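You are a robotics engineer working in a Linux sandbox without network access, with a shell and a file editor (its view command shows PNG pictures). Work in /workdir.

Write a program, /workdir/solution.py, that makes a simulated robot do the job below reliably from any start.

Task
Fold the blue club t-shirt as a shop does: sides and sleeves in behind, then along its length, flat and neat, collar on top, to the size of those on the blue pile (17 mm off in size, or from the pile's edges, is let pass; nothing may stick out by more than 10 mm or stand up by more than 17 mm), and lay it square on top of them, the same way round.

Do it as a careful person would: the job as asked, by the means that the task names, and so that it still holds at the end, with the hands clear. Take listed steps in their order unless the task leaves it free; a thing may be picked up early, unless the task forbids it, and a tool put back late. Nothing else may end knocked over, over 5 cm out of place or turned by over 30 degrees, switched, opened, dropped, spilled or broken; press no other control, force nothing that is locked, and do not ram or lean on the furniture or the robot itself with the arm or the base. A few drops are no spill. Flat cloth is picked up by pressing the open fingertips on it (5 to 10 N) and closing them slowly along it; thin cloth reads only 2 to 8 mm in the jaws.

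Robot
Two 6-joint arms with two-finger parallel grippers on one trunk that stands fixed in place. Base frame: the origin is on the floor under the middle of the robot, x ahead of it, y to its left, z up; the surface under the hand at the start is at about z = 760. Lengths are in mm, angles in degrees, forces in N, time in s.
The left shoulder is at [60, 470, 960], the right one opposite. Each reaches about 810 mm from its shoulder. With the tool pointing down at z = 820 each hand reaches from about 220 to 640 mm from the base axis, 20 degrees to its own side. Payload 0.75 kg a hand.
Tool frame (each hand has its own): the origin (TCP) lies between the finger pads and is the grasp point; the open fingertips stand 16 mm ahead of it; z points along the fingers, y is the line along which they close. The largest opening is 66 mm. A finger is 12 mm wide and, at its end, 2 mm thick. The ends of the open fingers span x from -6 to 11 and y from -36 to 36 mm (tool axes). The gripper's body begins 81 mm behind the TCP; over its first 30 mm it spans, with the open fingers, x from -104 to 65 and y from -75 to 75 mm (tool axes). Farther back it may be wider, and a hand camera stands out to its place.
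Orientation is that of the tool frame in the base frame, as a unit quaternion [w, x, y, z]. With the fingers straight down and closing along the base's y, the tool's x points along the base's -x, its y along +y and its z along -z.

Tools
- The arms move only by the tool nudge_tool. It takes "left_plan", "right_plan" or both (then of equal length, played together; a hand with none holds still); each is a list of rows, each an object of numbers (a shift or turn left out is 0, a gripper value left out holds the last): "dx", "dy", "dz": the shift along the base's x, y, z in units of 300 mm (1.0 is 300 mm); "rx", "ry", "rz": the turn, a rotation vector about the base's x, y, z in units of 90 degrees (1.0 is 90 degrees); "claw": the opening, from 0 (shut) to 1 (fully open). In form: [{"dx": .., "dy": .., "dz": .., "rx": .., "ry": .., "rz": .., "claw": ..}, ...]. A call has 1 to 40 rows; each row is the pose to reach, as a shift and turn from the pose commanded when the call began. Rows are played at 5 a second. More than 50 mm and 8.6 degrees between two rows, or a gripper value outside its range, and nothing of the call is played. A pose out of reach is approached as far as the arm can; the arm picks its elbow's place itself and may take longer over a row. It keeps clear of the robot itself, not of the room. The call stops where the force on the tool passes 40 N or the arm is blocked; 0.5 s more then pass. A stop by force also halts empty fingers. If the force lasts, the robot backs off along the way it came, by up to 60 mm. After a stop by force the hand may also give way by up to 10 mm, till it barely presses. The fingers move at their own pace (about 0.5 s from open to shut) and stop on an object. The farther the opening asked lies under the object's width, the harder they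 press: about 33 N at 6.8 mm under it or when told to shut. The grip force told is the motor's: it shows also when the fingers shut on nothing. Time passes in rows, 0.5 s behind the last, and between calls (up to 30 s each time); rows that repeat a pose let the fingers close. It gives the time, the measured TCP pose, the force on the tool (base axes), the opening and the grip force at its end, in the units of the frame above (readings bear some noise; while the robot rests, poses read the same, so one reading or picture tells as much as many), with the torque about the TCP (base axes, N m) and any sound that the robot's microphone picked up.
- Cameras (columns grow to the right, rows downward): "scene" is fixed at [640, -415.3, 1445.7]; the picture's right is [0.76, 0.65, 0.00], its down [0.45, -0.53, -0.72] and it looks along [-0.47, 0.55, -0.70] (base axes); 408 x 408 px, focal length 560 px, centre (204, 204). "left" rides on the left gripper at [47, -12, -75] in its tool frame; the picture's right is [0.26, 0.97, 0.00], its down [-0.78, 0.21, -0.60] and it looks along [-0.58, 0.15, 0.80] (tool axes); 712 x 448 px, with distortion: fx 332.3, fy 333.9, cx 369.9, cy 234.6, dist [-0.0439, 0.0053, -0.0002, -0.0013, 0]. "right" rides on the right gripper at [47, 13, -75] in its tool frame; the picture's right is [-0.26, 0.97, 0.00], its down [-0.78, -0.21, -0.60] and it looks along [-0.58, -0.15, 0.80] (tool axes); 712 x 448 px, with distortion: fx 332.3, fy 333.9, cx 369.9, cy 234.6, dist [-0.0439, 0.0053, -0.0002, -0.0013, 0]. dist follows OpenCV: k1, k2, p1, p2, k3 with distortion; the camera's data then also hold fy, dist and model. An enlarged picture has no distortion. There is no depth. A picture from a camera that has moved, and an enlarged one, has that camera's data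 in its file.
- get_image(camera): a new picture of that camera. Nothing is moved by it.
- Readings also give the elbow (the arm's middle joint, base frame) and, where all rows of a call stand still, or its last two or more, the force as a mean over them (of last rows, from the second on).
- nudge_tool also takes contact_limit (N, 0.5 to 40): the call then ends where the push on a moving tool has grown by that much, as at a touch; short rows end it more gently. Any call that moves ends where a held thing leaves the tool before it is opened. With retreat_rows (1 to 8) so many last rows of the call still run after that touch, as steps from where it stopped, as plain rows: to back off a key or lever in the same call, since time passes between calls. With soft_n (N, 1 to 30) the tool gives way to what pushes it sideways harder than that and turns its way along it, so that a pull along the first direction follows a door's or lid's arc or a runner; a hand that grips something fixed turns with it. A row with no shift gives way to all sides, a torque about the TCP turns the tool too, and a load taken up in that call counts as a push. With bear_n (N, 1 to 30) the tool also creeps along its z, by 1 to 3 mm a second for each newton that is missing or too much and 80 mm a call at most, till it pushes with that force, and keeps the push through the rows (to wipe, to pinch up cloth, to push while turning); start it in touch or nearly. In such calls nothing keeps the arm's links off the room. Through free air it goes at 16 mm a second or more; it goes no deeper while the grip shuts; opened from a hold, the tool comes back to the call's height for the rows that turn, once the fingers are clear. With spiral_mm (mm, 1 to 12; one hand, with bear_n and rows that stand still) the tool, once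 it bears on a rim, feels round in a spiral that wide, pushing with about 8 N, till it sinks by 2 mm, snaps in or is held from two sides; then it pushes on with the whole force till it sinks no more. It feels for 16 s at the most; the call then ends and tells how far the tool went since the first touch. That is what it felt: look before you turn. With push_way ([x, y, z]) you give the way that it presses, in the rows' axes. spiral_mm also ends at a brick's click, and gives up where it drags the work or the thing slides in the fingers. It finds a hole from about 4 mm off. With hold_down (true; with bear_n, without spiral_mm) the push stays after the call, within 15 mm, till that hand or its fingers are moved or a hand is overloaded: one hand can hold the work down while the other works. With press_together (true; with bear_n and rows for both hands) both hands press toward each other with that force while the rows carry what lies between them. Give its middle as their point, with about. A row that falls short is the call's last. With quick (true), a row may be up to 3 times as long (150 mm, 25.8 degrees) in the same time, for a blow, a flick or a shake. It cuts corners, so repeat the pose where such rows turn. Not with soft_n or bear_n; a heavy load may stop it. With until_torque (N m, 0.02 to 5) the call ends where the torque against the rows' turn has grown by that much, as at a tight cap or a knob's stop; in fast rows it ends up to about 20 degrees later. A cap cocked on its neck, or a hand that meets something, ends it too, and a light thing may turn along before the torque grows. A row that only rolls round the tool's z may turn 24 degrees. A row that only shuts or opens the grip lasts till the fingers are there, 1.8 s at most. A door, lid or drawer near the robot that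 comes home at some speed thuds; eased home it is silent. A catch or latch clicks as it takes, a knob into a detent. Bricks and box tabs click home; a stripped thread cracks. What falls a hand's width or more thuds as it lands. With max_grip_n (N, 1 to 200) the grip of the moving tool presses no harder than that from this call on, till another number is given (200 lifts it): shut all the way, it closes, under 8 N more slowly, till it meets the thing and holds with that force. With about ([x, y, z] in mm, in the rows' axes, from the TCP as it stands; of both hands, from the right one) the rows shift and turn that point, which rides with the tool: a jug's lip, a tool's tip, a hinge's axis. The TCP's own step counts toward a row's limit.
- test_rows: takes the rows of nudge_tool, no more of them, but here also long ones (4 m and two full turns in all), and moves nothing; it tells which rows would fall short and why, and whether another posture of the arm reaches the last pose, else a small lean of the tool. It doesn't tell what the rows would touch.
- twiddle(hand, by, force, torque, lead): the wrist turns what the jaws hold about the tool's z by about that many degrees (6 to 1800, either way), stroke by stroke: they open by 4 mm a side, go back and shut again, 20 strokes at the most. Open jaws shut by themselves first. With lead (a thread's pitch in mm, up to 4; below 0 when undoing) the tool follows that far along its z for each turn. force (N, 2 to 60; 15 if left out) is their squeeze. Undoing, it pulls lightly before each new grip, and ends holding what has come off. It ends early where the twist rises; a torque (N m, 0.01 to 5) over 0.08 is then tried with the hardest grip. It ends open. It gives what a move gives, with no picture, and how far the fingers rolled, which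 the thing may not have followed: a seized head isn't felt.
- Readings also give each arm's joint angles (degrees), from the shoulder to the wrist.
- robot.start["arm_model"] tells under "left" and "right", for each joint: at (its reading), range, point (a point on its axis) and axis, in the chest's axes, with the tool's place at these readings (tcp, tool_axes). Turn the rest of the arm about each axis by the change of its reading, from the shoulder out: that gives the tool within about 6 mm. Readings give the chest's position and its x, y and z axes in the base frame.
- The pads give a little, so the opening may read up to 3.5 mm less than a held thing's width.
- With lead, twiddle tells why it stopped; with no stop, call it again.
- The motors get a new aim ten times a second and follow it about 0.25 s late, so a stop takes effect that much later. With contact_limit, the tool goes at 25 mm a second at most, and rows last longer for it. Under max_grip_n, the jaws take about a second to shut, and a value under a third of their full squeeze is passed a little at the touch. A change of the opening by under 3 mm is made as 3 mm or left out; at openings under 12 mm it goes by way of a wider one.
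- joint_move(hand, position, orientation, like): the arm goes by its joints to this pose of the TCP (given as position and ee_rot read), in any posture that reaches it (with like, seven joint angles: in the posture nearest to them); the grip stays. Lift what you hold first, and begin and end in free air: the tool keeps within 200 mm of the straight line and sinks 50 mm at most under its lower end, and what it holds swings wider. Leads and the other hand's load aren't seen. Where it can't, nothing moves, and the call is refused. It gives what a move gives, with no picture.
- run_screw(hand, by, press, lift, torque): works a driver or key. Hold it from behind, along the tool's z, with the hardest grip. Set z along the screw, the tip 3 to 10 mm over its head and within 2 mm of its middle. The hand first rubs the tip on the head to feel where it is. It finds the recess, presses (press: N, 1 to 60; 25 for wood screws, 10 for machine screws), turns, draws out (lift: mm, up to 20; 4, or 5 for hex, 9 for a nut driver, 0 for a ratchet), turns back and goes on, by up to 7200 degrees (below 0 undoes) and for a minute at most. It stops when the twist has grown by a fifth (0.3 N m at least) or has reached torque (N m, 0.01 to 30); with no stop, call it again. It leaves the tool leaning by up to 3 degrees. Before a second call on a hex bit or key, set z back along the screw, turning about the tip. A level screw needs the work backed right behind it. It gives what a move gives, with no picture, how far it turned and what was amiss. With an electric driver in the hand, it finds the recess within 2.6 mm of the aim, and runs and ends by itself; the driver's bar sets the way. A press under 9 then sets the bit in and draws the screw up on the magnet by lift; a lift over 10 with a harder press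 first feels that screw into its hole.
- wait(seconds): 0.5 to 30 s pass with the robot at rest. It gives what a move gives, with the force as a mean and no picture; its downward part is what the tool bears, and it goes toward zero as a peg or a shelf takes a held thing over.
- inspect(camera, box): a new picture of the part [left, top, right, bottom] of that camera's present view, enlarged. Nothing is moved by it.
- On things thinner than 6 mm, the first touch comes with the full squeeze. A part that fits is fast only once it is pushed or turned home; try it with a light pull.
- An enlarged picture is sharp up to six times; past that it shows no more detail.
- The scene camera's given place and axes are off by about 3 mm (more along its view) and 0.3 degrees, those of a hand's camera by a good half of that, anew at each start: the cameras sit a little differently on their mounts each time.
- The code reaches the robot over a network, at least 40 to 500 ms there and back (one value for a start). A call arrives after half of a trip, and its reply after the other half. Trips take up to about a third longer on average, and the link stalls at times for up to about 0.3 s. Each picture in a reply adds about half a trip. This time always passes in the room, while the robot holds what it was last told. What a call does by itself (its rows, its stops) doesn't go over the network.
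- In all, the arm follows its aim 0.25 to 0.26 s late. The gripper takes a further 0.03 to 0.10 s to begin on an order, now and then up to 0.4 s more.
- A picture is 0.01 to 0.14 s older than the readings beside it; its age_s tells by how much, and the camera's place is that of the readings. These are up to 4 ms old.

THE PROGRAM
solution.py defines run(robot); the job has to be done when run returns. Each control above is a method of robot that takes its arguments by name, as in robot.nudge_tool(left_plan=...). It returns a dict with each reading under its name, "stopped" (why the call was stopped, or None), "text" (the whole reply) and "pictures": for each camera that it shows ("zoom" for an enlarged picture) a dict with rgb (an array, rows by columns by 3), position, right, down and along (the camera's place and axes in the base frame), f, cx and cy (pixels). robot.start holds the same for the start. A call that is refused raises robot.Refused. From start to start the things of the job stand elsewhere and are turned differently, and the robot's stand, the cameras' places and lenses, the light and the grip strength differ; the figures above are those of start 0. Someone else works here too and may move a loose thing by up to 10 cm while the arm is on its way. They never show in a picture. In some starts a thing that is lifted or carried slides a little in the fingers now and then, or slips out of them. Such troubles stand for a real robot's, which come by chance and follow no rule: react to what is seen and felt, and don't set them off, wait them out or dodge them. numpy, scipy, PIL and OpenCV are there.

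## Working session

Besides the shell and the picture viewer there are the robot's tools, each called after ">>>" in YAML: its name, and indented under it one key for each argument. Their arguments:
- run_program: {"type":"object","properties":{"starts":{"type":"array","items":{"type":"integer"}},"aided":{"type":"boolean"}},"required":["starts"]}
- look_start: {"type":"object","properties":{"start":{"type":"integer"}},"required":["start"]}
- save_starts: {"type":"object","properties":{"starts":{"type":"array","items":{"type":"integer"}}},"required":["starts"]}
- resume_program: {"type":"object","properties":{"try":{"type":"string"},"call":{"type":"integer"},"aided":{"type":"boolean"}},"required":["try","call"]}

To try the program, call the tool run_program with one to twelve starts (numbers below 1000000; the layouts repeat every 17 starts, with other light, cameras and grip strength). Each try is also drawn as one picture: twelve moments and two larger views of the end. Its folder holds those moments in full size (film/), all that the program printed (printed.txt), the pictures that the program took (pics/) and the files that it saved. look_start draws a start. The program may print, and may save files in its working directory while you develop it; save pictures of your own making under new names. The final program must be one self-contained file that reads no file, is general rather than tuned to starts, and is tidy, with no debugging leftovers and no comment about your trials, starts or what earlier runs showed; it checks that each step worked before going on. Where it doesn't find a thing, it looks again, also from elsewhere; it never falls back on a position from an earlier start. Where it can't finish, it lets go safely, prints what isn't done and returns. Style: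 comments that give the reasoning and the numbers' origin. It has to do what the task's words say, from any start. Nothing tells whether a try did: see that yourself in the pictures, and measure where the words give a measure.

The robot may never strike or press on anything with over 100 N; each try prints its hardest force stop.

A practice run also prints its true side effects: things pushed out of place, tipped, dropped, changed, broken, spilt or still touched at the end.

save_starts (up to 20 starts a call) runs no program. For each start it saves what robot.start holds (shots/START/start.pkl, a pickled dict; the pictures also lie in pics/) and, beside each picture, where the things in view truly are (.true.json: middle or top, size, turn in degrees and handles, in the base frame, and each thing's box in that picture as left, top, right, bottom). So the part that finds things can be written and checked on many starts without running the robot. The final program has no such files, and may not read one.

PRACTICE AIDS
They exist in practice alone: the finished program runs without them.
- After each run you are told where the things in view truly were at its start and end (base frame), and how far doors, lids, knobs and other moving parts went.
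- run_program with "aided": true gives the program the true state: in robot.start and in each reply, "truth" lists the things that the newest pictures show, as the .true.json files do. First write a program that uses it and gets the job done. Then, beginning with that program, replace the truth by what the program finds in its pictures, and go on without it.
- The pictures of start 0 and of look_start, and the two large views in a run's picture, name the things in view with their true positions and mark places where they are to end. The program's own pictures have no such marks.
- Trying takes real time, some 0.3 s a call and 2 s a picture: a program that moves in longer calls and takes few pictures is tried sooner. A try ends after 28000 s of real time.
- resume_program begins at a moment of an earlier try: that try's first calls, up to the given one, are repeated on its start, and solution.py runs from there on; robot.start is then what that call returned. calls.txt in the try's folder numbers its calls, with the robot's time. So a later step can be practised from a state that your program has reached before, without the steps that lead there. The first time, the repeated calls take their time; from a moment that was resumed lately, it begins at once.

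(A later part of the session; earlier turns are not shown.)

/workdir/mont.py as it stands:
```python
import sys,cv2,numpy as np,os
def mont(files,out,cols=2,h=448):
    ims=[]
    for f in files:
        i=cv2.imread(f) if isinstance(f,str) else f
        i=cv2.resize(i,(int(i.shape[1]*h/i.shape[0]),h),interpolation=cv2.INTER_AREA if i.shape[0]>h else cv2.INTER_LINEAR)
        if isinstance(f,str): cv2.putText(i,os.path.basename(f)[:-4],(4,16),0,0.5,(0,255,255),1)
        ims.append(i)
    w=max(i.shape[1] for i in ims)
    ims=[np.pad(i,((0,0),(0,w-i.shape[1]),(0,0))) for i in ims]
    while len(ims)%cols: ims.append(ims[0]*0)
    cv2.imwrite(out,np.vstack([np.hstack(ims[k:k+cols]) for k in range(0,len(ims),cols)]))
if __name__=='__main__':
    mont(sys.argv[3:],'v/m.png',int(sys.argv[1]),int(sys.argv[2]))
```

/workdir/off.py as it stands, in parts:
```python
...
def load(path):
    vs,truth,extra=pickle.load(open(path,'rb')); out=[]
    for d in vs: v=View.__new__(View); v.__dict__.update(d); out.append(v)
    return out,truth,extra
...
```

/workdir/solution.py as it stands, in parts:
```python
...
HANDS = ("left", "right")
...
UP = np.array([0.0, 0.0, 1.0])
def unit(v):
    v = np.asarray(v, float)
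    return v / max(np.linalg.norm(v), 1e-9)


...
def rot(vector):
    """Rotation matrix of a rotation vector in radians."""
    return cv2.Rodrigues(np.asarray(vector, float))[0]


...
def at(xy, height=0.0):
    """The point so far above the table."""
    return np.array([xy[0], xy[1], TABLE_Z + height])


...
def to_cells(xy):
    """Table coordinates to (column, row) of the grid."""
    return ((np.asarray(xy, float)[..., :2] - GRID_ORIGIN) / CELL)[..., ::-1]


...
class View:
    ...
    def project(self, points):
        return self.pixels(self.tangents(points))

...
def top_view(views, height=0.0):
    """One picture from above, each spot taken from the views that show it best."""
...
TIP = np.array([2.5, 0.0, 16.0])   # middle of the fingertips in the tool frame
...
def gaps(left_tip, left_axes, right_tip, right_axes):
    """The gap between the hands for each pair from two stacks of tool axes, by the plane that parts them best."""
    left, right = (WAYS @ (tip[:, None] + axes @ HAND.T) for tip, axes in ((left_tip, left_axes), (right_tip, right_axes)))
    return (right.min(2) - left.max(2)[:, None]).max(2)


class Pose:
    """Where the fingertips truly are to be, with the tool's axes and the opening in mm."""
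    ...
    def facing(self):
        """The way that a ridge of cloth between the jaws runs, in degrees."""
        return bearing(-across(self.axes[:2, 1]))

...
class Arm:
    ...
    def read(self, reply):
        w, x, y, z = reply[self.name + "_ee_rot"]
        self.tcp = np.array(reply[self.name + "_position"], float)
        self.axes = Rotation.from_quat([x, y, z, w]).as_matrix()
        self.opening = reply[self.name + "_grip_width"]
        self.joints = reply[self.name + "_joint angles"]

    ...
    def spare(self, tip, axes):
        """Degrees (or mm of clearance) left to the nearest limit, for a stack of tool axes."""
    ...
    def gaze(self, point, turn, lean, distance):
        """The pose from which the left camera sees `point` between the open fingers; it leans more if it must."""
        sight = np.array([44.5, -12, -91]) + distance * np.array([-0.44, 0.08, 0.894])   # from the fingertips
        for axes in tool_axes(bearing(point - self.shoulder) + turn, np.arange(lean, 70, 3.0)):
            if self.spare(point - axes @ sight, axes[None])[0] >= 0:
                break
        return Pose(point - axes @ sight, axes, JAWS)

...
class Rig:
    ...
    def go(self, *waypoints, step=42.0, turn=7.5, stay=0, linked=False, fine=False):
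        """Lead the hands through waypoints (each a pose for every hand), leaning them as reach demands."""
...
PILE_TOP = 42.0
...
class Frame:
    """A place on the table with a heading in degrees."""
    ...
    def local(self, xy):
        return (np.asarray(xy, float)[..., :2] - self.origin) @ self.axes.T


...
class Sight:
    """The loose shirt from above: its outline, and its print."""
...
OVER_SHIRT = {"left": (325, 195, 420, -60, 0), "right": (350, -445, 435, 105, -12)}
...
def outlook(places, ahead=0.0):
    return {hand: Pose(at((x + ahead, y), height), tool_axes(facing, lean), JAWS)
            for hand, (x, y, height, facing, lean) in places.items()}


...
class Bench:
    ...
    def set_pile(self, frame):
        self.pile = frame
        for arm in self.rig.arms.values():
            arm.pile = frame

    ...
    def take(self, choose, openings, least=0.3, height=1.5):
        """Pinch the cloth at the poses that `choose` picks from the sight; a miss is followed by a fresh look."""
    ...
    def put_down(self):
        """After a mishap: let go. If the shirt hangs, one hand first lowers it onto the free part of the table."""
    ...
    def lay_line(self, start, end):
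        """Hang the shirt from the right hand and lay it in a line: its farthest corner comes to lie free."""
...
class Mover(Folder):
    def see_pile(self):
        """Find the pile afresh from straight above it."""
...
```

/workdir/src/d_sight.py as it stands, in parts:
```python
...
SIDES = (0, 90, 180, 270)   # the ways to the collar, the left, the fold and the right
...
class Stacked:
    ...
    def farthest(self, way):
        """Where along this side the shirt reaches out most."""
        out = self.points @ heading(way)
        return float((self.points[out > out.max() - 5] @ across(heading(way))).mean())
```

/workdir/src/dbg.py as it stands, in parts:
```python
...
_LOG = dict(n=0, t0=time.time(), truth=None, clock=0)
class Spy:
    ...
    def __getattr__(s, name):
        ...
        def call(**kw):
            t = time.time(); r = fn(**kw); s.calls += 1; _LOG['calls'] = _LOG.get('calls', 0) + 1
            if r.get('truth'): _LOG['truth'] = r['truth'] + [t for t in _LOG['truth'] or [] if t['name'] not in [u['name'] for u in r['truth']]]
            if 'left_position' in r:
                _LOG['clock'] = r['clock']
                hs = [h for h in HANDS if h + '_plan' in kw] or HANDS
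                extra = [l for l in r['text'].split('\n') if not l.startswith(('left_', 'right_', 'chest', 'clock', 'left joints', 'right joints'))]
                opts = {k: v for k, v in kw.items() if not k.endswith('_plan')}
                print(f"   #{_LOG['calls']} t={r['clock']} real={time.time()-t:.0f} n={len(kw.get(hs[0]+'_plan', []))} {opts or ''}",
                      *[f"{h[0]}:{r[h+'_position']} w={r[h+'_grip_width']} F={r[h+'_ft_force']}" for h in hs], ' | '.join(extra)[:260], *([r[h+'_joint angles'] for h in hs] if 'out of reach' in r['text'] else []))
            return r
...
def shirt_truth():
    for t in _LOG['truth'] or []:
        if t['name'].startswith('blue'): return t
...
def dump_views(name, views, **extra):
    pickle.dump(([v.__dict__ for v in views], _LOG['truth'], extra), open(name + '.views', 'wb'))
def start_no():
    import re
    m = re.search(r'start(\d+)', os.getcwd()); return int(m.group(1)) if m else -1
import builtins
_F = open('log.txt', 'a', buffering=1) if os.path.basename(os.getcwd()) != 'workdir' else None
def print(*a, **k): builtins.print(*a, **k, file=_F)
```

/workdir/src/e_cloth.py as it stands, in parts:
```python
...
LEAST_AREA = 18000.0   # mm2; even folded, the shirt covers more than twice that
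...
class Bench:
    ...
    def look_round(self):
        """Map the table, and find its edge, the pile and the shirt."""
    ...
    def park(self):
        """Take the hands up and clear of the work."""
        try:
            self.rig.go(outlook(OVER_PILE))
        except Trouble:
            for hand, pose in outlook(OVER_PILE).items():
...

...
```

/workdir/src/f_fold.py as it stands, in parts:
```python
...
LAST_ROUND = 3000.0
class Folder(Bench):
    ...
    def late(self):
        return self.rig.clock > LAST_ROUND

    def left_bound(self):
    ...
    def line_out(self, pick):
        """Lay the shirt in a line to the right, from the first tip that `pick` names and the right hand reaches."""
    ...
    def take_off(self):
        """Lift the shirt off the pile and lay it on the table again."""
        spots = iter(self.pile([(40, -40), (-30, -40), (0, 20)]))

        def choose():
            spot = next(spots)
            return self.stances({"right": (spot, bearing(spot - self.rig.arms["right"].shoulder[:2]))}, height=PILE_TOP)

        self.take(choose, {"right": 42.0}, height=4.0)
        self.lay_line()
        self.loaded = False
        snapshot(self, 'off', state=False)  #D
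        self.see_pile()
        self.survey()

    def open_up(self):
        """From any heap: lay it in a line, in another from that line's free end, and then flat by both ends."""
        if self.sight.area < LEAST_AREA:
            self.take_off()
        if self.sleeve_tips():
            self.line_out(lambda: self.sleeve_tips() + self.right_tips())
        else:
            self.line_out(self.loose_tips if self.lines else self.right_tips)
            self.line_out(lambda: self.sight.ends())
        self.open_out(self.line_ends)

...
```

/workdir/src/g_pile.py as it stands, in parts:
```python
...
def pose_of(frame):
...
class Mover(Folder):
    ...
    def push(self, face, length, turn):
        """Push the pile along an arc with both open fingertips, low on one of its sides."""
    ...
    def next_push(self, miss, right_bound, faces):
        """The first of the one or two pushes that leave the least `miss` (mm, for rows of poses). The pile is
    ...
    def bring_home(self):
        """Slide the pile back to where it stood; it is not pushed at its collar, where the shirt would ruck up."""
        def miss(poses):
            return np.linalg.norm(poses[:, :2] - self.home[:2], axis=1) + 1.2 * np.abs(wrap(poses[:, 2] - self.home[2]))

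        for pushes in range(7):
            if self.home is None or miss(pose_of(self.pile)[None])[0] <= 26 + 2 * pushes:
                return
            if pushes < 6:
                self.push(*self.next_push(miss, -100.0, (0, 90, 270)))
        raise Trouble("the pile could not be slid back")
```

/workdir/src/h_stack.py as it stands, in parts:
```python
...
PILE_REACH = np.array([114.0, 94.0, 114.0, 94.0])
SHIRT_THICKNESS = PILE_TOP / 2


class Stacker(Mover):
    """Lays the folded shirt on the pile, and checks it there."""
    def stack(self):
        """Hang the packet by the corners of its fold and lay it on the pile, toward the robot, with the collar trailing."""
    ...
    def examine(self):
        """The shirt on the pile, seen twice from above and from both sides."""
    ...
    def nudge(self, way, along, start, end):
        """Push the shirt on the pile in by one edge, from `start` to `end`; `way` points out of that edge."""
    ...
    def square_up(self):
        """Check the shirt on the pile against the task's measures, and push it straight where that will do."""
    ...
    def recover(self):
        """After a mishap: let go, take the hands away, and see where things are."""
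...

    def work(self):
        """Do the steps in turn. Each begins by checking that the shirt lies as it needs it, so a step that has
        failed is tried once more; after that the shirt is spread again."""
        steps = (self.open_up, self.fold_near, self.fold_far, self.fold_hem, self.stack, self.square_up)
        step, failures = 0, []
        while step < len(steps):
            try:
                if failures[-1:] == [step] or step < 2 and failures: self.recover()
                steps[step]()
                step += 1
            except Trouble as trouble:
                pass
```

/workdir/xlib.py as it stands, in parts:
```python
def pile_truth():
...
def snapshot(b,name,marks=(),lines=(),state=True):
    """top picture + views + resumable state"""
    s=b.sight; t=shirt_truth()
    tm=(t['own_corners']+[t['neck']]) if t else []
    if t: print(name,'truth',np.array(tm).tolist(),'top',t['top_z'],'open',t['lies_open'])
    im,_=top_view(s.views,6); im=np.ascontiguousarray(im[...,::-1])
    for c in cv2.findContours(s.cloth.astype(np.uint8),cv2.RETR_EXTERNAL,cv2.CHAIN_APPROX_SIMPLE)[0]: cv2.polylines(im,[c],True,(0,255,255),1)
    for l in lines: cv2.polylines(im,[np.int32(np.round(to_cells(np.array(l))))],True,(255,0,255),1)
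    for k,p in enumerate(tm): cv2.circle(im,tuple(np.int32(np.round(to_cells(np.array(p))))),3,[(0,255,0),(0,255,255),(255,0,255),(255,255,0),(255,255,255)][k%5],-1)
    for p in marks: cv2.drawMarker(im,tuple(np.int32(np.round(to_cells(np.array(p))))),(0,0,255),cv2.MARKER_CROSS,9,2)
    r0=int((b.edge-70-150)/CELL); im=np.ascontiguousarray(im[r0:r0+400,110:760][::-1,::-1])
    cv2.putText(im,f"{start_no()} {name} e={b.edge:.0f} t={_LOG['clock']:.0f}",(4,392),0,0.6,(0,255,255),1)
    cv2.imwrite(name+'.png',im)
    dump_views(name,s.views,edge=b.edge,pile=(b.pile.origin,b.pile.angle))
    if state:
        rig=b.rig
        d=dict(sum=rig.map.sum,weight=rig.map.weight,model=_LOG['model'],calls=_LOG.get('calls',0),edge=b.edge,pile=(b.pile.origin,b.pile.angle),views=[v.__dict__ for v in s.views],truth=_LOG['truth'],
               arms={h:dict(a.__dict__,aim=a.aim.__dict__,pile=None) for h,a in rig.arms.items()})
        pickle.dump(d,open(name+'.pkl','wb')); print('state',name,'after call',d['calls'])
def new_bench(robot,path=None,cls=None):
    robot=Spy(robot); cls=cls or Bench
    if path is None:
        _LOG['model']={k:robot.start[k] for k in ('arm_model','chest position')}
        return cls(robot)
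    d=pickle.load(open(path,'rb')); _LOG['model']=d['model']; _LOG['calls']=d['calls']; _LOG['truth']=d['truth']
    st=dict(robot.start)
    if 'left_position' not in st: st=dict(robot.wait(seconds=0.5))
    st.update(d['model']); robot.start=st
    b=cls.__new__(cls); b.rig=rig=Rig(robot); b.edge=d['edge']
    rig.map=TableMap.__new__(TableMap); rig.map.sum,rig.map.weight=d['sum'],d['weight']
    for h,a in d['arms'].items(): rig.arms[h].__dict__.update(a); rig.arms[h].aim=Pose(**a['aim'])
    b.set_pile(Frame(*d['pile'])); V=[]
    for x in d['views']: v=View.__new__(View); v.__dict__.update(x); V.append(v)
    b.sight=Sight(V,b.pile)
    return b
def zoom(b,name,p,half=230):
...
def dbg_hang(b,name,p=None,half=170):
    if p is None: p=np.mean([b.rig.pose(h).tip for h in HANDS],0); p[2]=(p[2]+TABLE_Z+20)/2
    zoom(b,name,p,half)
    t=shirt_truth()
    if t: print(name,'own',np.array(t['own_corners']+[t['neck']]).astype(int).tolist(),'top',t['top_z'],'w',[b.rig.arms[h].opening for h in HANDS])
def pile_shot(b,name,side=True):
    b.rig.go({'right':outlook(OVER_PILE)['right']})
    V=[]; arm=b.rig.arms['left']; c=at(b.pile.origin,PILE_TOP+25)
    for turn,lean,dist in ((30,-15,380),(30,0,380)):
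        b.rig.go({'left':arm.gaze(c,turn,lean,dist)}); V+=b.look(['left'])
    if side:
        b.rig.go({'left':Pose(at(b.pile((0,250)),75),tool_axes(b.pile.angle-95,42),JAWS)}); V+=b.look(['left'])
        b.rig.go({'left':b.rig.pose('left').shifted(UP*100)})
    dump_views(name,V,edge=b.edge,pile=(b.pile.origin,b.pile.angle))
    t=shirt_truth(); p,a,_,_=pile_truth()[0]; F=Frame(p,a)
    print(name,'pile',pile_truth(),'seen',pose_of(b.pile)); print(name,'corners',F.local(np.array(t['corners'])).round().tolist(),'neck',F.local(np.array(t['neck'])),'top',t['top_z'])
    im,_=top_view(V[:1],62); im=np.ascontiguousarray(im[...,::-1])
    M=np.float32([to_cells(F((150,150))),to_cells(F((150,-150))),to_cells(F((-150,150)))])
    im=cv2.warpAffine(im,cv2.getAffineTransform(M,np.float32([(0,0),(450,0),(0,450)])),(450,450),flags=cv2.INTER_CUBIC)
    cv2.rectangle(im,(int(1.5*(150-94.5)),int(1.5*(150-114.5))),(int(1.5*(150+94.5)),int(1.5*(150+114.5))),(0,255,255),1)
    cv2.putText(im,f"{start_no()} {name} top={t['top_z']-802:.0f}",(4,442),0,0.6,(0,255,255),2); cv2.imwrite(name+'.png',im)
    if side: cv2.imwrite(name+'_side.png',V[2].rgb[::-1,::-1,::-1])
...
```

```bash
cd /workdir && python3 - <<'E'
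def sub(path, old, new, count=1):
    s=open(path).read(); assert old in s, (path, old); open(path,'w').write(s.replace(old,new,count))
s=open('src/h_stack.py').read()
a=s.index("    def work(self):")
s=s[:a]+'''    def work(self):
        """Do the steps in turn. Each begins by checking that the shirt lies as it needs it, so a step that has
        failed is tried once more; after that the shirt is spread again."""
        steps = (self.open_up, self.fold_near, self.fold_far, self.fold_hem, self.stack, self.square_up)
        step, failed, upset = 0, None, False
        while step < len(steps):
            try:
                if upset:
                    self.recover()
                upset = False
                steps[step]()
                step += 1
            except MISHAPS as mishap:
                print("%s: %s" % (steps[step].__name__.replace("_", " "), mishap))
                dbg_trouble(mishap)  #D
                upset = True
                if step >= 2 and failed != step:
                    failed = step
                elif self.late():
                    raise
                else:
                    step, failed = int(step >= 2), None
                    self.rig.wait()


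def run(robot):
    job = Stacker(robot)
    try:
        job.look_round()
        job.work()
    except MISHAPS as mishap:
        print("Not done: the shirt does not lie folded on the pile as asked (%s)." % mishap)
        job.put_down()
    try:
        job.bring_home()
    except MISHAPS as mishap:
        print("Not done: the pile is not back in its place (%s)." % mishap)
    with suppress(Trouble):
        job.park()
'''
s=s.replace("                    self.rig.wait()\n","")
s=s.replace("        step, failed, upset = 0, None, False\n        while step < len(steps):\n","        step, failed, upset = 0, None, False\n        step = getattr(self, 'first', 0)  #D\n        while step < len(steps):\n")
s=s.replace("SHIRT_THICKNESS = PILE_TOP / 2\n","SHIRT_THICKNESS = PILE_TOP / 2\n# A picture that shows none of what is sought may also end in an empty array or a fit that fails.\nMISHAPS = (Trouble, ValueError, IndexError, cv2.error)\n")
open('src/h_stack.py','w').write(s)
sub('src/f_fold.py','''        """Lift the shirt off the pile and lay it on the table again."""
''','''        """Lay the shirt from the pile on the table again, by what hangs down onto the table or else by its middle."""
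''')
sub('src/f_fold.py','''        self.take(choose, {"right": 42.0}, height=4.0)
        self.lay_line()
        self.loaded = False
''','''        if self.sight.area > LEAST_AREA / 2:
            self.line_out(self.right_tips)
        else:
            self.take(choose, {"right": 42.0}, height=4.0)
            self.lay_line()
        self.loaded = False
''')
sub('src/f_fold.py',"        if self.sight.area < LEAST_AREA:\n","        if self.loaded or self.sight.area < LEAST_AREA:\n")
sub('src/f_fold.py',"        return self.rig.clock > LAST_ROUND\n","        return self.rig.clock > LAST_ROUND\n")
sub('src/g_pile.py','''            if pushes < 6:
                self.push(*self.next_push(miss, -100.0, (0, 90, 270)))
''','''            if pushes < 6:
                try:
                    self.push(*self.next_push(miss, -100.0, (0, 90, 270)))
                except Trouble:
                    self.park()
                    self.see_pile()
''')
# ---- practice helpers
s=open('xlib.py').read()
a=s.index("def pile_shot"); s=s[:a]
s=s.replace('''    s=b.sight; t=shirt_truth()
''','''    s=b.sight; t=shirt_truth(); name='%04d_%s'%(_LOG['clock'],name)
''').replace("edge=b.edge,pile=(b.pile.origin,b.pile.angle),views=","edge=b.edge,more=dict(loaded=b.loaded,home=b.home,lines=b.lines),pile=(b.pile.origin,b.pile.angle),views=")
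s=s.replace("        return cls(robot)\n","        b=cls(robot); b.look_round(); return b\n")
s=s.replace("b.edge=d['edge']\n","b.edge=d['edge']; b.loaded=False; b.__dict__.update(d.get('more',{})); _LOG['clock']=rig.clock=st['clock']\n")
s=s.replace("    zoom(b,name,p,half)\n","    name='%04d_%s'%(_LOG['clock'],name); zoom(b,name,p,half)\n")
s+='''def dbg_trouble(e):
    print('TROUBLE t=%d'%_LOG['clock'],repr(e))
    if not isinstance(e,Trouble):
        import traceback; print(traceback.format_exc())
def shirt_report(b,name):
    t=shirt_truth()
    if not t: return
    F=Frame(*pile_truth()[0][:2])
    print(name,'pile',pile_truth(),'seen',pose_of(b.pile),'home',b.home); print(name,'corners',F.local(np.array(t['corners'])).round().tolist(),'own',F.local(np.array(t['own_corners'])).round().tolist(),'neck',F.local(np.array(t['neck'])),'top',t['top_z']-802)
def exam_report(b,V):
    name='%04d_exam'%_LOG['clock']; dump_views(name,V,edge=b.edge,pile=(b.pile.origin,b.pile.angle)); F=b.pile; top=-1
    try:
        S=Stacked(V,F); top=S.height
        print('EXAM',name,'reach',S.reach,'tags',S.tags,'h',S.height,'cork',S.cork,'askew',S.askew and round(S.askew,1),'far',[round(S.farthest(w)) for w in SIDES],'located',[int(v.located) for v in V])
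    except Trouble as e: print('EXAM',name,e)
    t=shirt_truth(); shirt_report(b,name)
    if t: F=Frame(*pile_truth()[0][:2]); top=t['top_z']-802
    im,_=top_view(V[:2],62); im=np.ascontiguousarray(im[...,::-1])
    M=np.float32([to_cells(F((150,150))),to_cells(F((150,-150))),to_cells(F((-150,150)))])
    im=cv2.warpAffine(im,cv2.getAffineTransform(M,np.float32([(0,0),(450,0),(0,450)])),(450,450),flags=cv2.INTER_CUBIC)
    cv2.rectangle(im,(int(1.5*(150-94.5)),int(1.5*(150-114.5))),(int(1.5*(150+94.5)),int(1.5*(150+114.5))),(0,255,255),1)
    cv2.putText(im,f"{start_no()} {name} top={top:.0f}",(4,442),0,0.6,(0,255,255),2)
    c=at(b.pile.origin,55); R=[]
    for v in (V[2],V[4]):
        a=unit(c-v.place); r=unit(np.cross(a,UP)); dn=np.cross(a,r); X,Y=np.meshgrid(np.linspace(-170,170,450),np.linspace(-85,85,225))
        R.append(cv2.remap(v.rgb,np.float32(v.project(c+X[...,None]*r+Y[...,None]*dn)),None,cv2.INTER_CUBIC)[...,::-1])
    cv2.imwrite(name+'.png',np.hstack([im,np.vstack(R)]))
    if len(V)==5 and b.rig.map is not None: snapshot(b,'onpile')
'''
open('xlib.py','w').write(s)
E
cat > mk.sh <<'E'
#!/bin/bash
# ./mk.sh [exp]: practice program (library + debugging aids + experiment);  ./mk.sh final: the clean program
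cd /workdir
if [ "$1" = final ]; then cat src/[a-z]_*.py | grep -v '#D$' > solution.py
else cat src/[a-z]_*.py src/dbg.py xlib.py ${1:-exp.py} > solution.py; fi
python3 -c "import ast;ast.parse(open('/workdir/solution.py').read())"; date
E
cat > exp.py <<'E'
RESUME={1:'/workdir/runs/042_start1/ready.pkl'}
def run(robot):
    b=new_bench(robot,RESUME[start_no()],Stacker); b.home=np.array([443,362,29.5]); b.lines=2
    try:
        b.stack()
        try: b.square_up()
        except Trouble as e: dbg_trouble(e)
        b.bring_home(); shirt_report(b,'home'); b.park()
    except MISHAPS as e: dbg_trouble(e)
E
./mk.sh final && python3 -c "import solution" && grep -n "DBG\|dbg_\|snapshot\|dump_views\|_LOG\|exam_report" solution.py; ./mk.sh; python3 -m pyflakes solution.py 2>&1 | head
cat > fake.py <<'E'
# offline: a perfect robot, to check paths
exec(open('off.py').read())
exec(open('src/dbg.py').read().split('import builtins')[0]); exec(open('xlib.py').read())
class Fake:
    Refused=ZeroDivisionError
    def __init__(s,path):
        d=pickle.load(open(path,'rb')); s.st={'clock':0,'text':'','stopped':None}
        for h in HANDS:
            a=d['arms'][h]; s.put(h,a['tcp'],a['axes'],66)
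        s.start=dict(s.st); s.rows=0
    def put(s,h,p,ax,w):
        x,y,z,q=Rotation.from_matrix(ax).as_quat(); s.st.update({h+'_position':np.round(p,1).tolist(),h+'_ee_rot':[q,x,y,z],h+'_grip_width':w,h+'_joint angles':[0]*7,h+'_ft_force':0})
    def nudge_tool(s,**k):
        worst={}; T={}
        for h in HANDS:
            if h+'_plan' in k:
                a=B.rig.arms[h]; T[h]=[]
                for r in k[h+'_plan']:
                    p=a.aim.tip+300*np.array([r['dx'],r['dy'],r['dz']]); ax=rot(np.array([r['rx'],r['ry'],r['rz']])*np.pi/2)@a.aim.axes
                    T[h].append((p+ax@TIP,ax)); worst[h]=min(worst.get(h,99),round(float(a.spare(p+ax@TIP,ax[None])[0]),1))
                w=r.get('claw'); s.put(h,p,ax,s.st[h+'_grip_width'] if w is None else max(w*66,3))
        g=min(gaps(l[0],l[1][None],r[0],r[1][None])[0,0] for l,r in zip(T['left'],T['right'])) if len(T)==2 else 999
        n=len(next(iter(T.values()))); s.st['clock']+=0.2*n+0.7
        s.st['text']='spare %s gap %d '%(worst,g)+' '.join('%s f%d l%d'%(h[0],Pose(*T[h][-1]).facing(),np.degrees(np.arccos(min(1,-T[h][-1][1][2,2])))) for h in T)
        return dict(s.st)
def fake(path):
    global B,PLAY,dbg_hang,snapshot,dump_views,exam_report,shirt_report
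    PLAY=PLAY*0; dump_views=dbg_hang=snapshot=exam_report=shirt_report=lambda *a,**k:None
    B=b=new_bench(Fake(path),path,Stacker)
    for a in b.rig.arms.values(): a.sightings=[]; a.offset=a.rest=np.zeros(6); a.strain=np.zeros(3); a.aim=Pose(a.tcp,a.axes)
    b.rig.look=lambda h:b.sight.views[0]; Sight.agrees=lambda *a:True
    b.survey=lambda *a:b.rig.go(outlook(OVER_SHIRT,0.9*max(0.0,b.edge-240)))
    b.look=lambda h:[]; b.see_pile=lambda:b.rig.go({'left':b.rig.arms['left'].gaze(at(b.pile.origin,42),-40,-15,420)})
    return b
E
cat > t35.py <<'E'
exec(open('fake.py').read())
b=fake('runs/042_start1/ready.pkl'); b.home=np.array([443,362,29.5])
b.stack()
class S0: pass
Stacked=lambda *a:None
b.examine(); b.nudge(90,30,108,95); b.nudge(270,-30,108,95); b.nudge(180,0,126,116)
print('---- home'); b.bring_home(); b.park()
print('---- off'); b.set_pile(Frame((427,165),-2)); b.sight.area=0; b.take_off()
E
python3 t35.py 2>&1 | cut -c1-230
```

```text
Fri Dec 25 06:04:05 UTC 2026
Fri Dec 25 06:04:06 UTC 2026
python3.13: No module named pyflakes
DBG packet [ 396.1 -113.7] -84 width [189.5 189.5 183.  179.5 177.5 179. ] fold [-109.5 -106.5 -107.5 -104.  -103.5] collar [ 99.5 107.  112.5 107.5 106.  104.  103.5 103.  113.  115.  114.  114.  114. ]
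   #131 t=1.5 real=0 n=4  l:[388.1, 250.3, 1120.3] w=66.0 F=0 spare {'left': 0.7} gap 999 l f-79 l8
   #132 t=3.0 real=0 n=4  l:[325.5, 193.6, 1196.1] w=66.0 F=0 r:[348.2, -439.4, 1210.1] w=66.0 F=0 spare {'left': 1.0, 'right': 0.1} gap 395 l f-59 l4 r f105 l12
DBG packet [ 396.1 -113.7] -84 width [189.5 189.5 183.  179.5 177.5 179. ] fold [-109.5 -106.5 -107.5 -104.  -103.5] collar [ 99.5 107.  112.5 107.5 106.  104.  103.5 103.  113.  115.  114.  114.  114. ]
DBG spots [-77.5  79. ] [13. 20.]
   #133 t=7.1000000000000005 real=0 n=17  l:[303.4, -30.9, 850.3] w=66.0 F=0 r:[465.1, -19.9, 851.2] w=66.0 F=0 spare {'left': 6.9, 'right': 0.7} gap 14 l f6 l27 r f6 l8
   #134 t=8.200000000000001 real=0 n=2  l:[303.4, -30.9, 802.3] w=46.0 F=0 r:[465.3, -19.6, 803.2] w=46.0 F=0 spare {'left': 2.4, 'right': 0.9} gap 17 l f6 l27 r f6 l7
   #135 t=9.3 real=0 n=2  l:[303.5, -31.0, 796.4] w=46.0 F=0 r:[465.2, -19.7, 797.2] w=46.0 F=0 spare {'left': 2.5, 'right': 0.9} gap 19 l f6 l27 r f6 l7
   #136 t=10.4 real=0 n=2  l:[303.5, -31.2, 776.4] w=46.0 F=0 r:[465.3, -19.6, 777.4] w=46.0 F=0 spare {'left': 2.8, 'right': 0.3} gap 21 l f6 l27 r f6 l7
   #137 t=11.3 real=0 n=1  l:[303.5, -31.2, 776.4] w=3 F=0 r:[465.3, -19.6, 777.4] w=3 F=0 spare {'left': 2.9, 'right': 0.3} gap 22 l f6 l27 r f6 l7
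DBG pinch {'left': (array([-0.1,  0.2,  1.1]), 3, 6, 28), 'right': (array([-0.2, -0.2,  1.2]), 3, 6, 8)}
DBG flip hold [12.8 20.2] [-77.6  78.8] length 220.65384615384616
   #138 t=19.0 real=0 n=35  l:[544.9, 243.8, 1044.8] w=3 F=0 r:[537.8, 80.8, 1033.9] w=3 F=0 spare {'left': 0.2, 'right': 0.0} gap 17 l f-76 l58 r f-115 l56
   #139 t=23.7 real=0 n=20  l:[339.0, 253.5, 831.3] w=3 F=0 r:[340.6, 83.1, 831.4] w=3 F=0 spare {'left': 6.2, 'right': 0.0} gap 60 l f-91 l27 r f-92 l10
DBG landed {'left': (array([-88. ,  79.5]), np.float64(13.978490909719312), array([ 0. , -0.5, -0.9]), -92), 'right': (array([-80.6, -80.8]), np.float64(14.028365531097506), array([ 0.1,  0.1, -1. ]), -92)}
   #140 t=24.599999999999998 real=0 n=1  l:[339.0, 253.5, 831.3] w=16.0 F=0 r:[340.6, 83.1, 831.4] w=16.0 F=0 spare {'left': 15.0, 'right': 0.6} gap 60 l f-91 l27 r f-92 l10
   #141 t=27.099999999999998 real=0 n=9  l:[319.0, 254.0, 921.3] w=30.0 F=0 r:[320.4, 83.1, 921.2] w=30.0 F=0 spare {'left': 15.9, 'right': 0.3} gap 60 l f-91 l27 r f-92 l12
   #142 t=31.599999999999998 real=0 n=19  l:[412.3, 183.7, 1137.6] w=66.0 F=0 r:[377.2, -300.0, 1175.9] w=66.0 F=0 spare {'left': 9.7, 'right': 1.0} gap 70 l f-164 l25 r f10 l2
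   #143 t=35.699999999999996 real=0 n=17  l:[344.4, 207.6, 1124.8] w=66.0 F=0 r:[377.2, -300.0, 1175.9] w=66.0 F=0 spare {'left': 0.2, 'right': 1.0} gap 276 l f-39 l7 r f10 l2
   #144 t=38.599999999999994 real=0 n=11  l:[432.6, 438.0, 1006.1] w=66.0 F=0 r:[368.6, -141.3, 964.1] w=66.0 F=0 spare {'left': 8.0, 'right': 9.4} gap 332 l f-101 l14 r f79 l37
   #145 t=40.099999999999994 real=0 n=4  r:[368.6, -141.3, 814.1] w=66.0 F=0 spare {'right': 6.1} gap 999 r f79 l37
   #146 t=43.8 real=0 n=15  r:[377.2, -300.0, 1175.9] w=66.0 F=0 spare {'right': 1.0} gap 999 r f10 l2
   #147 t=45.5 real=0 n=5  l:[398.7, 297.7, 907.0] w=56.0 F=0 spare {'left': 31.4} gap 999 l f-91 l0
   #148 t=46.8 real=0 n=3  l:[398.6, 295.7, 822.0] w=56.0 F=0 spare {'left': 28.1} gap 999 l f-91 l0
   #149 t=47.9 real=0 n=2  l:[398.3, 289.8, 822.0] w=56.0 F=0 spare {'left': 28.1} gap 999 l f-92 l0
   #150 t=49.6 real=0 n=5  l:[397.6, 257.7, 822.0] w=56.0 F=0 spare {'left': 28.4} gap 999 l f-91 l0
DBG nudged 90 30 108 86 [-30.  93.] 46.0
   #151 t=50.9 real=0 n=3  l:[398.4, 289.7, 907.0] w=56.0 F=0 spare {'left': 29.9} gap 999 l f-91 l0
   #152 t=53.0 real=0 n=7  l:[391.7, 31.8, 907.0] w=56.0 F=0 spare {'left': 4.6} gap 999 l f-91 l0
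   #153 t=54.3 real=0 n=3  l:[391.7, 33.8, 822.0] w=56.0 F=0 spare {'left': 6.0} gap 999 l f-91 l0
   #154 t=55.4 real=0 n=2  l:[392.1, 39.6, 821.9] w=56.0 F=0 spare {'left': 8.4} gap 999 l f-91 l0
   #155 t=57.1 real=0 n=5  l:[392.7, 71.7, 822.0] w=56.0 F=0 spare {'left': 9.6} gap 999 l f-91 l0
DBG nudged 270 -30 108 86 [-30.  -93.1] 46.0
   #156 t=58.4 real=0 n=3  l:[391.9, 39.8, 907.0] w=56.0 F=0 spare {'left': 5.8} gap 999 l f-91 l0
   #157 t=61.699999999999996 real=0 n=13  l:[276.8, 170.3, 907.0] w=56.0 F=0 spare {'left': 8.3} gap 999 l f-1 l0
   #158 t=62.99999999999999 real=0 n=3  l:[278.8, 170.3, 822.0] w=56.0 F=0 spare {'left': 25.0} gap 999 l f-1 l0
   #159 t=64.1 real=0 n=2  l:[284.6, 170.2, 822.0] w=56.0 F=0 spare {'left': 26.3} gap 999 l f0 l0
   #160 t=65.6 real=0 n=4  l:[313.8, 169.4, 822.0] w=56.0 F=0 spare {'left': 27.7} gap 999 l f-1 l0
DBG nudged 180 0 126 107 [-114.    0.] 46.0
   #161 t=66.89999999999999 real=0 n=3  l:[284.7, 170.1, 907.0] w=56.0 F=0 spare {'left': 29.1} gap 999 l f-1 l0
---- home
   #162 t=70.39999999999999 real=0 n=14  l:[419.7, 27.9, 830.0] w=66.0 F=0 spare {'left': 0.3} gap 999 l f-90 l13
DBG low True [421.7  33.6 815. ] 3.0 4.1
   #163 t=71.69999999999999 real=0 n=3  l:[419.9, 27.6, 799.0] w=66.0 F=0 spare {'left': 0.1} gap 999 l f-91 l14
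DBG low True [421.7  33.5 784. ] 3.0 3.8
   #164 t=72.79999999999998 real=0 n=2  l:[420.3, 34.4, 782.7] w=66.0 F=0 spare {'left': 0.1} gap 999 l f-90 l14
   #165 t=76.09999999999998 real=0 n=13  l:[432.8, 115.0, 781.0] w=66.0 F=0 spare {'left': 0.0} gap 999 l f-85 l19
DBG low True [432.1 122.8 766.8] 3.0 -0.0
   #166 t=79.19999999999997 real=0 n=12  l:[436.8, 188.9, 777.1] w=66.0 F=0 spare {'left': 5.5} gap 999 l f-76 l20
DBG low True [435.  196.5 762.9] 3.0 0.0
   #167 t=81.69999999999997 real=0 n=9  l:[432.5, 244.7, 777.2] w=66.0 F=0 spare {'left': 14.2} gap 999 l f-69 l20
DBG low True [429.8 252.  763. ] 3.0 0.0
DBG pushed 90.0 180.0 21.599999999999998 [396.1 344.1  20.1] done 1.0
   #168 t=83.19999999999997 real=0 n=4  l:[444.5, 211.8, 897.2] w=66.0 F=0 spare {'left': 11.4} gap 999 l f-69 l19
   #169 t=85.49999999999997 real=0 n=8  l:[350.1, 381.7, 1127.9] w=66.0 F=0 spare {'left': 4.0} gap 999 l f-60 l14
   #170 t=88.99999999999997 real=0 n=14  l:[248.6, 290.1, 830.9] w=66.0 F=0 spare {'left': 9.6} gap 999 l f20 l19
DBG low True [251.5 291.2 815. ] 7.6 0.0
   #171 t=90.29999999999997 real=0 n=3  l:[248.6, 290.1, 799.9] w=66.0 F=0 spare {'left': 2.5} gap 999 l f20 l20
DBG low True [251.5 291.2 784. ] 7.6 -0.0
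   #172 t=91.39999999999996 real=0 n=2  l:[255.3, 291.9, 785.0] w=66.0 F=0 spare {'left': -2.2} gap 999 l f21 l19
   #173 t=94.69999999999996 real=0 n=13  l:[334.8, 305.5, 783.5] w=66.0 F=0 spare {'left': 0.4} gap 999 l f29 l19
DBG low True [337.5 307.  767.6] 7.6 0.0
DBG pushed 0.0 50.0 9.0 [441.6 364.9  29.1] done 1.0
   #174 t=96.19999999999996 real=0 n=4  l:[304.2, 288.5, 903.5] w=66.0 F=0 spare {'left': 12.0} gap 999 l f29 l19
   #175 t=99.49999999999996 real=0 n=13  l:[392.4, 398.2, 1127.9] w=66.0 F=0 spare {'left': 2.4} gap 999 l f-55 l15
   #176 t=101.39999999999996 real=0 n=6  l:[292.7, 399.3, 1196.0] w=66.0 F=0 r:[377.2, -299.9, 1175.9] w=66.0 F=0 spare {'left': 0.2, 'right': 1.0} gap 500 l f-15 l1 r f10 l2
---- off
   #177 t=104.69999999999996 real=0 n=13  l:[292.7, 399.3, 1196.0] w=66.0 F=0 r:[460.8, 116.7, 890.9] w=66.0 F=0 spare {'left': 0.2, 'right': 0.7} gap 277 l f-15 l1 r f55 l39
   #178 t=105.79999999999995 real=0 n=2  r:[460.8, 116.7, 845.9] w=42.0 F=0 spare {'right': 1.3} gap 999 r f55 l39
   #179 t=106.89999999999995 real=0 n=2  r:[460.9, 116.7, 839.9] w=42.0 F=0 spare {'right': 1.5} gap 999 r f55 l39
   #180 t=107.99999999999994 real=0 n=2  r:[460.9, 116.8, 820.2] w=42.0 F=0 spare {'right': 1.1} gap 999 r f55 l38
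   #181 t=108.89999999999995 real=0 n=1  r:[460.9, 116.8, 820.2] w=3 F=0 spare {'right': 1.1} gap 999 r f55 l38
DBG pinch {'right': (array([-0.1, -0.2,  4.1]), 3, 56, 40)}
   #182 t=112.79999999999995 real=0 n=16  r:[384.0, 2.7, 1308.7] w=3 F=0 spare {'right': 0.2} gap 999 r f26 l62
   #183 t=117.29999999999995 real=0 n=19  r:[412.5, -504.8, 794.0] w=3 F=0 spare {'right': 0.2} gap 999 r f5 l0
   #184 t=118.19999999999996 real=0 n=1  r:[412.5, -504.8, 794.0] w=30.0 F=0 spare {'right': 20.6} gap 999 r f5 l0
   #185 t=119.49999999999996 real=0 n=3  r:[412.5, -504.8, 884.0] w=30.0 F=0 spare {'right': 25.9} gap 999 r f5 l0
   #186 t=122.99999999999996 real=0 n=14  l:[325.4, 193.6, 1196.1] w=66.0 F=0 r:[348.2, -439.4, 1210.1] w=66.0 F=0 spare {'left': 0.6, 'right': 1.0} gap 395 l f-59 l3 r f105 l12
   #187 t=124.49999999999996 real=0 n=4  l:[389.8, 248.8, 1120.3] w=66.0 F=0 spare {'left': 1.8} gap 999 l f-79 l8
   #188 t=125.99999999999996 real=0 n=4  l:[325.5, 193.6, 1196.1] w=66.0 F=0 r:[348.2, -439.4, 1210.1] w=66.0 F=0 spare {'left': 1.0, 'right': 1.0} gap 395 l f-59 l3 r f105 l12
```

```bash
cd /workdir && cat > exp.py <<'E'
RESUME={1:'/workdir/runs/042_start1/ready.pkl'}
def run(robot):
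    b=new_bench(robot,RESUME[start_no()],Stacker); b.home=np.array([443,362,29.5]); b.lines=2
    try:
        b.stack()
        try: b.square_up()
        except Trouble as e: dbg_trouble(e)
        b.bring_home(); shirt_report(b,'home'); b.park()
    except MISHAPS as e: dbg_trouble(e)
E
./mk.sh
```

```text
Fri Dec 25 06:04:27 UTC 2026
```

>>> resume_program:
  try: "042_start1"
  call: 130
  aided: true

```text
start 1: the program ran to its end; ended at 533 s after 125 calls; force stops 0; side effects: none; picture: runs/047_start1/film.png
truly, at the start (base frame, mm): blue club t-shirt middle [395.0, 77.0, 782.0], its own corners (two of the hem, then the upper outer ends) [[450.0, 80.0, 763.0], [389.0, 73.0, 762.0], [389.0, 147.0, 761.0], [392.0, -46.0, 761.0]], the middle of its top edge [340.0, 62.0, 762.0], 22% lying open; folded club t-shirt middle [445.0, 362.0, 791.0], turned -61.0 degrees; folded club t-shirt middle [451.0, 366.0, 770.0], turned -64.0 degrees
truly, at the end (base frame, mm): blue club t-shirt middle [425.0, 357.0, 815.0], its own corners (two of the hem, then the upper outer ends) [[467.0, 420.0, 804.0], [546.0, 342.0, 807.0], [441.0, 379.0, 808.0], [484.0, 357.0, 828.0]], the middle of its top edge [528.0, 409.0, 803.0], 28% lying open; folded club t-shirt middle [441.0, 361.0, 791.0], turned -59.0 degrees
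```

```bash
cd /workdir; d=$(ls -d runs/047*); grep -v '^   #' $d/log.txt | cut -c1-250; ls $d; python3 mont.py 2 450 $d/*_exam.png
```

```text
DBG packet [ 396.1 -113.7] -84 width [189.5 189.5 183.  179.5 177.5 179. ] fold [-109.5 -106.5 -107.5 -104.  -103.5] collar [ 99.5 107.  112.5 107.5 106.  104.  103.5 103.  113.  115.  114.  114.  114. ]
DBG pile score 0.82
DBG pile [424.9 166.4  -1.8] [(array([427., 165.]), -2.0, 0, 791.0), (array([436., 175.]), -2.0, 0, 770.0)]
0305_ready truth [[394.0, -181.0, 775.0], [451.0, -221.0, 765.0], [378.0, -113.0, 776.0], [426.0, -138.0, 765.0], [420.0, -210.0, 762.0]] top 806.0 open 0.26
state 0305_ready after call 137
DBG packet [ 396.4 -113.4] -83 width [188.  190.  182.5 179.5 176.5 173. ] fold [-109.5 -108.  -107.  -105.  -102.5] collar [101.  108.5 112.5 107.5 106.  105.5 104.  105.  117.5 116.5 116.5 116.  116. ]
DBG spots [-76.7  78.8] [15.5 21. ]
DBG pinch {'left': (array([ 0. , -0.8,  5.5]), 6.1, 7, 28), 'right': (array([1.1, 0.5, 6.3]), 7.7, 7, 8)}
DBG flip hold [16.3 20.6] [-76.7  79.9] length 223.96153846153845
0327_hang own [[531, 184, 861], [545, 97, 842], [534, 168, 925], [559, 133, 903], [594, 146, 841]] top 1056.0 w [5.0, 7.0]
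DBG landed {'left': (array([-88.1,  79.1]), np.float64(14.863713356529956), array([-0. , -0.5, -0.9]), -92), 'right': (array([-85.7, -80.5]), np.float64(13.74963744339334), array([ 0.2,  0.1, -1. ]), -93)}
0333_landed own [[477, 195, 806], [504, 87, 808], [434, 173, 808], [456, 134, 832], [521, 153, 803]] top 838.0 w [5.0, 7.4]
EXAM 0360_exam reach [102.  94. 120. 108.] tags [0. 0. 0. 0.] h 36.0 cork [-60.   0.] askew -4.5 far [-45, -35, -13, 35] located [1, 1, 1, 1, 1]
0360_exam pile [(array([427., 165.]), -2.0, 0, 791.0), (array([436., 175.]), -2.0, 0, 770.0)] seen [424.9 166.4  -1.8] home [443.  362.   29.5]
0360_exam corners [[-111.0, -89.0], [88.0, -97.0], [88.0, 81.0], [-110.0, 84.0]] own [[49.0, 31.0], [80.0, -78.0], [8.0, 8.0], [32.0, -33.0]] neck [ 95.4 -10.7] top 35.0
0360_onpile truth [[477.0, 194.0, 804.0], [504.0, 84.0, 806.0], [435.0, 173.0, 809.0], [458.0, 131.0, 830.0], [522.0, 151.0, 803.0]] top 837.0 open 0.28
state 0360_onpile after call 163
DBG nudged 180 -0.0 120.0 102.0 [-108.     0.8] 45.167785865719
EXAM 0395_exam reach [104.  94. 118. 108.] tags [2. 0. 0. 0.] h 36.0 cork [-60.   0.] askew -5.0 far [-50, -37, -7, 31] located [1, 1, 1, 1, 1]
0395_exam pile [(array([427., 165.]), -2.0, 0, 791.0), (array([436., 175.]), -2.0, 0, 770.0)] seen [424.9 166.4  -1.8] home [443.  362.   29.5]
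0395_exam corners [[-110.0, -90.0], [89.0, -97.0], [89.0, 81.0], [-110.0, 82.0]] own [[49.0, 31.0], [80.0, -78.0], [8.0, 7.0], [33.0, -33.0]] neck [ 95.4 -10.7] top 36.0
0395_onpile truth [[477.0, 194.0, 804.0], [504.0, 84.0, 806.0], [435.0, 172.0, 809.0], [459.0, 131.0, 830.0], [522.0, 151.0, 803.0]] top 838.0 open 0.28
state 0395_onpile after call 180
DBG nudged 270 30.69565217391306 108.0 90.0 [ 30.4 -96.6] 43.04662711734943
EXAM 0428_exam reach [104.  94. 118. 104.] tags [0. 0. 0. 0.] h 36.0 cork [-60.   0.] askew -4.1 far [-44, -29, -10, 20] located [1, 1, 1, 1, 1]
0428_exam pile [(array([427., 165.]), -2.0, 0, 791.0), (array([436., 175.]), -2.0, 0, 770.0)] seen [424.9 166.4  -1.8] home [443.  362.   29.5]
0428_exam corners [[-108.0, -91.0], [92.0, -92.0], [89.0, 82.0], [-110.0, 82.0]] own [[49.0, 31.0], [82.0, -75.0], [8.0, 8.0], [34.0, -33.0]] neck [95.4 -8.7] top 36.0
0428_onpile truth [[477.0, 194.0, 804.0], [506.0, 87.0, 807.0], [435.0, 173.0, 809.0], [460.0, 131.0, 829.0], [522.0, 153.0, 803.0]] top 838.0 open 0.28
state 0428_onpile after call 197
DBG nudged 180 -0.0 118.0 102.0 [-107.1   -1.6] 45.07201698241795
EXAM 0462_exam reach [106.  94. 114. 106.] tags [2. 0. 0. 0.] h 36.0 cork [-58.  -1.] askew -3.5 far [-53, -34, 12, 20] located [1, 1, 1, 1, 1]
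0462_exam pile [(array([427., 165.]), -2.0, 0, 791.0), (array([436., 175.]), -2.0, 0, 770.0)] seen [424.9 166.4  -1.8] home [443.  362.   29.5]
0462_exam corners [[-111.0, 81.0], [-107.0, -92.0], [92.0, -93.0], [89.0, 82.0]] own [[50.0, 31.0], [82.0, -75.0], [8.0, 8.0], [34.0, -33.0]] neck [96.4 -9.6] top 36.0
0462_onpile truth [[478.0, 194.0, 804.0], [506.0, 87.0, 807.0], [435.0, 173.0, 809.0], [460.0, 131.0, 829.0], [523.0, 152.0, 803.0]] top 838.0 open 0.28
state 0462_onpile after call 214
TROUBLE t=462 Trouble('the shirt does not lie square on the pile')
DBG low True [418.   29.5 813.4] 3.0 4.3
DBG low True [419.8  36.9 779.3] 3.0 3.6
DBG low True [428.9 123.  759.8] 3.0 -0.8
DBG low True [435.  195.5 766.6] 3.0 0.2
DBG low True [429.2 253.2 769.3] 3.0 -0.1
DBG pushed 90.0 180.0 21.599999999999998 [396.7 344.2  19.8] done 1.0
DBG loaded misfit 2.6
DBG pile [394.7 349.8  19.8] [(array([402., 347.]), 21.0, 0, 791.0), (array([412., 350.]), 21.0, 0, 770.0)]
DBG low True [342.4 473.7 818.4] 7.2 -0.5
DBG low True [343.7 472.7 785.1] 7.2 -0.4
DBG low True [361.9 434.2 768. ] 7.2 0.0
DBG pushed 270.0 10.0 0.6 [398.1 340.4  20.4] done 1.0
DBG loaded misfit 2.6
DBG pile [396.1 346.   20.4] [(array([403., 343.]), 20.0, 0, 791.0), (array([413., 348.]), 20.0, 0, 770.0)]
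DBG low True [247.  296.7 820.2] 7.6 0.7
DBG low True [250.6 298.  786.7] 7.6 0.5
DBG low False [336.2 307.4 765.1] 7.6 0.3
DBG pushed 0.0 50.0 9.0 [441.4 367.1  29.4] done 1.0
DBG loaded misfit 2.3
DBG pile [433.6 362.7  29.4] [(array([441., 361.]), 31.0, 0, 791.0), (array([444., 360.]), 29.0, 0, 770.0)]
home pile [(array([441., 361.]), 31.0, 0, 791.0), (array([444., 360.]), 29.0, 0, 770.0)] seen [433.6 362.7  29.4] home [443.  362.   29.5]
home corners [[-107.0, 94.0], [-110.0, -78.0], [90.0, -88.0], [93.0, 89.0]] own [[53.0, 37.0], [80.0, -70.0], [9.0, 15.0], [35.0, -26.0]] neck [99.3 -3.7] top 35.0
0305_ready.pkl
0305_ready.png
0305_ready.views
0360_exam.png
0360_exam.views
0360_onpile.pkl
0360_onpile.png
0360_onpile.views
0395_exam.png
0395_exam.views
0395_onpile.pkl
0395_onpile.png
0395_onpile.views
0428_exam.png
0428_exam.views
0428_onpile.pkl
0428_onpile.png
0428_onpile.views
0462_exam.png
0462_exam.views
0462_onpile.pkl
0462_onpile.png
0462_onpile.views
calls.txt
film
film.png
log.txt
pics
pile134.views
pile230.views
pile242.views
pile254.views
printed.txt
solution.py
z_0327_hang.png
z_0333_landed.png
```

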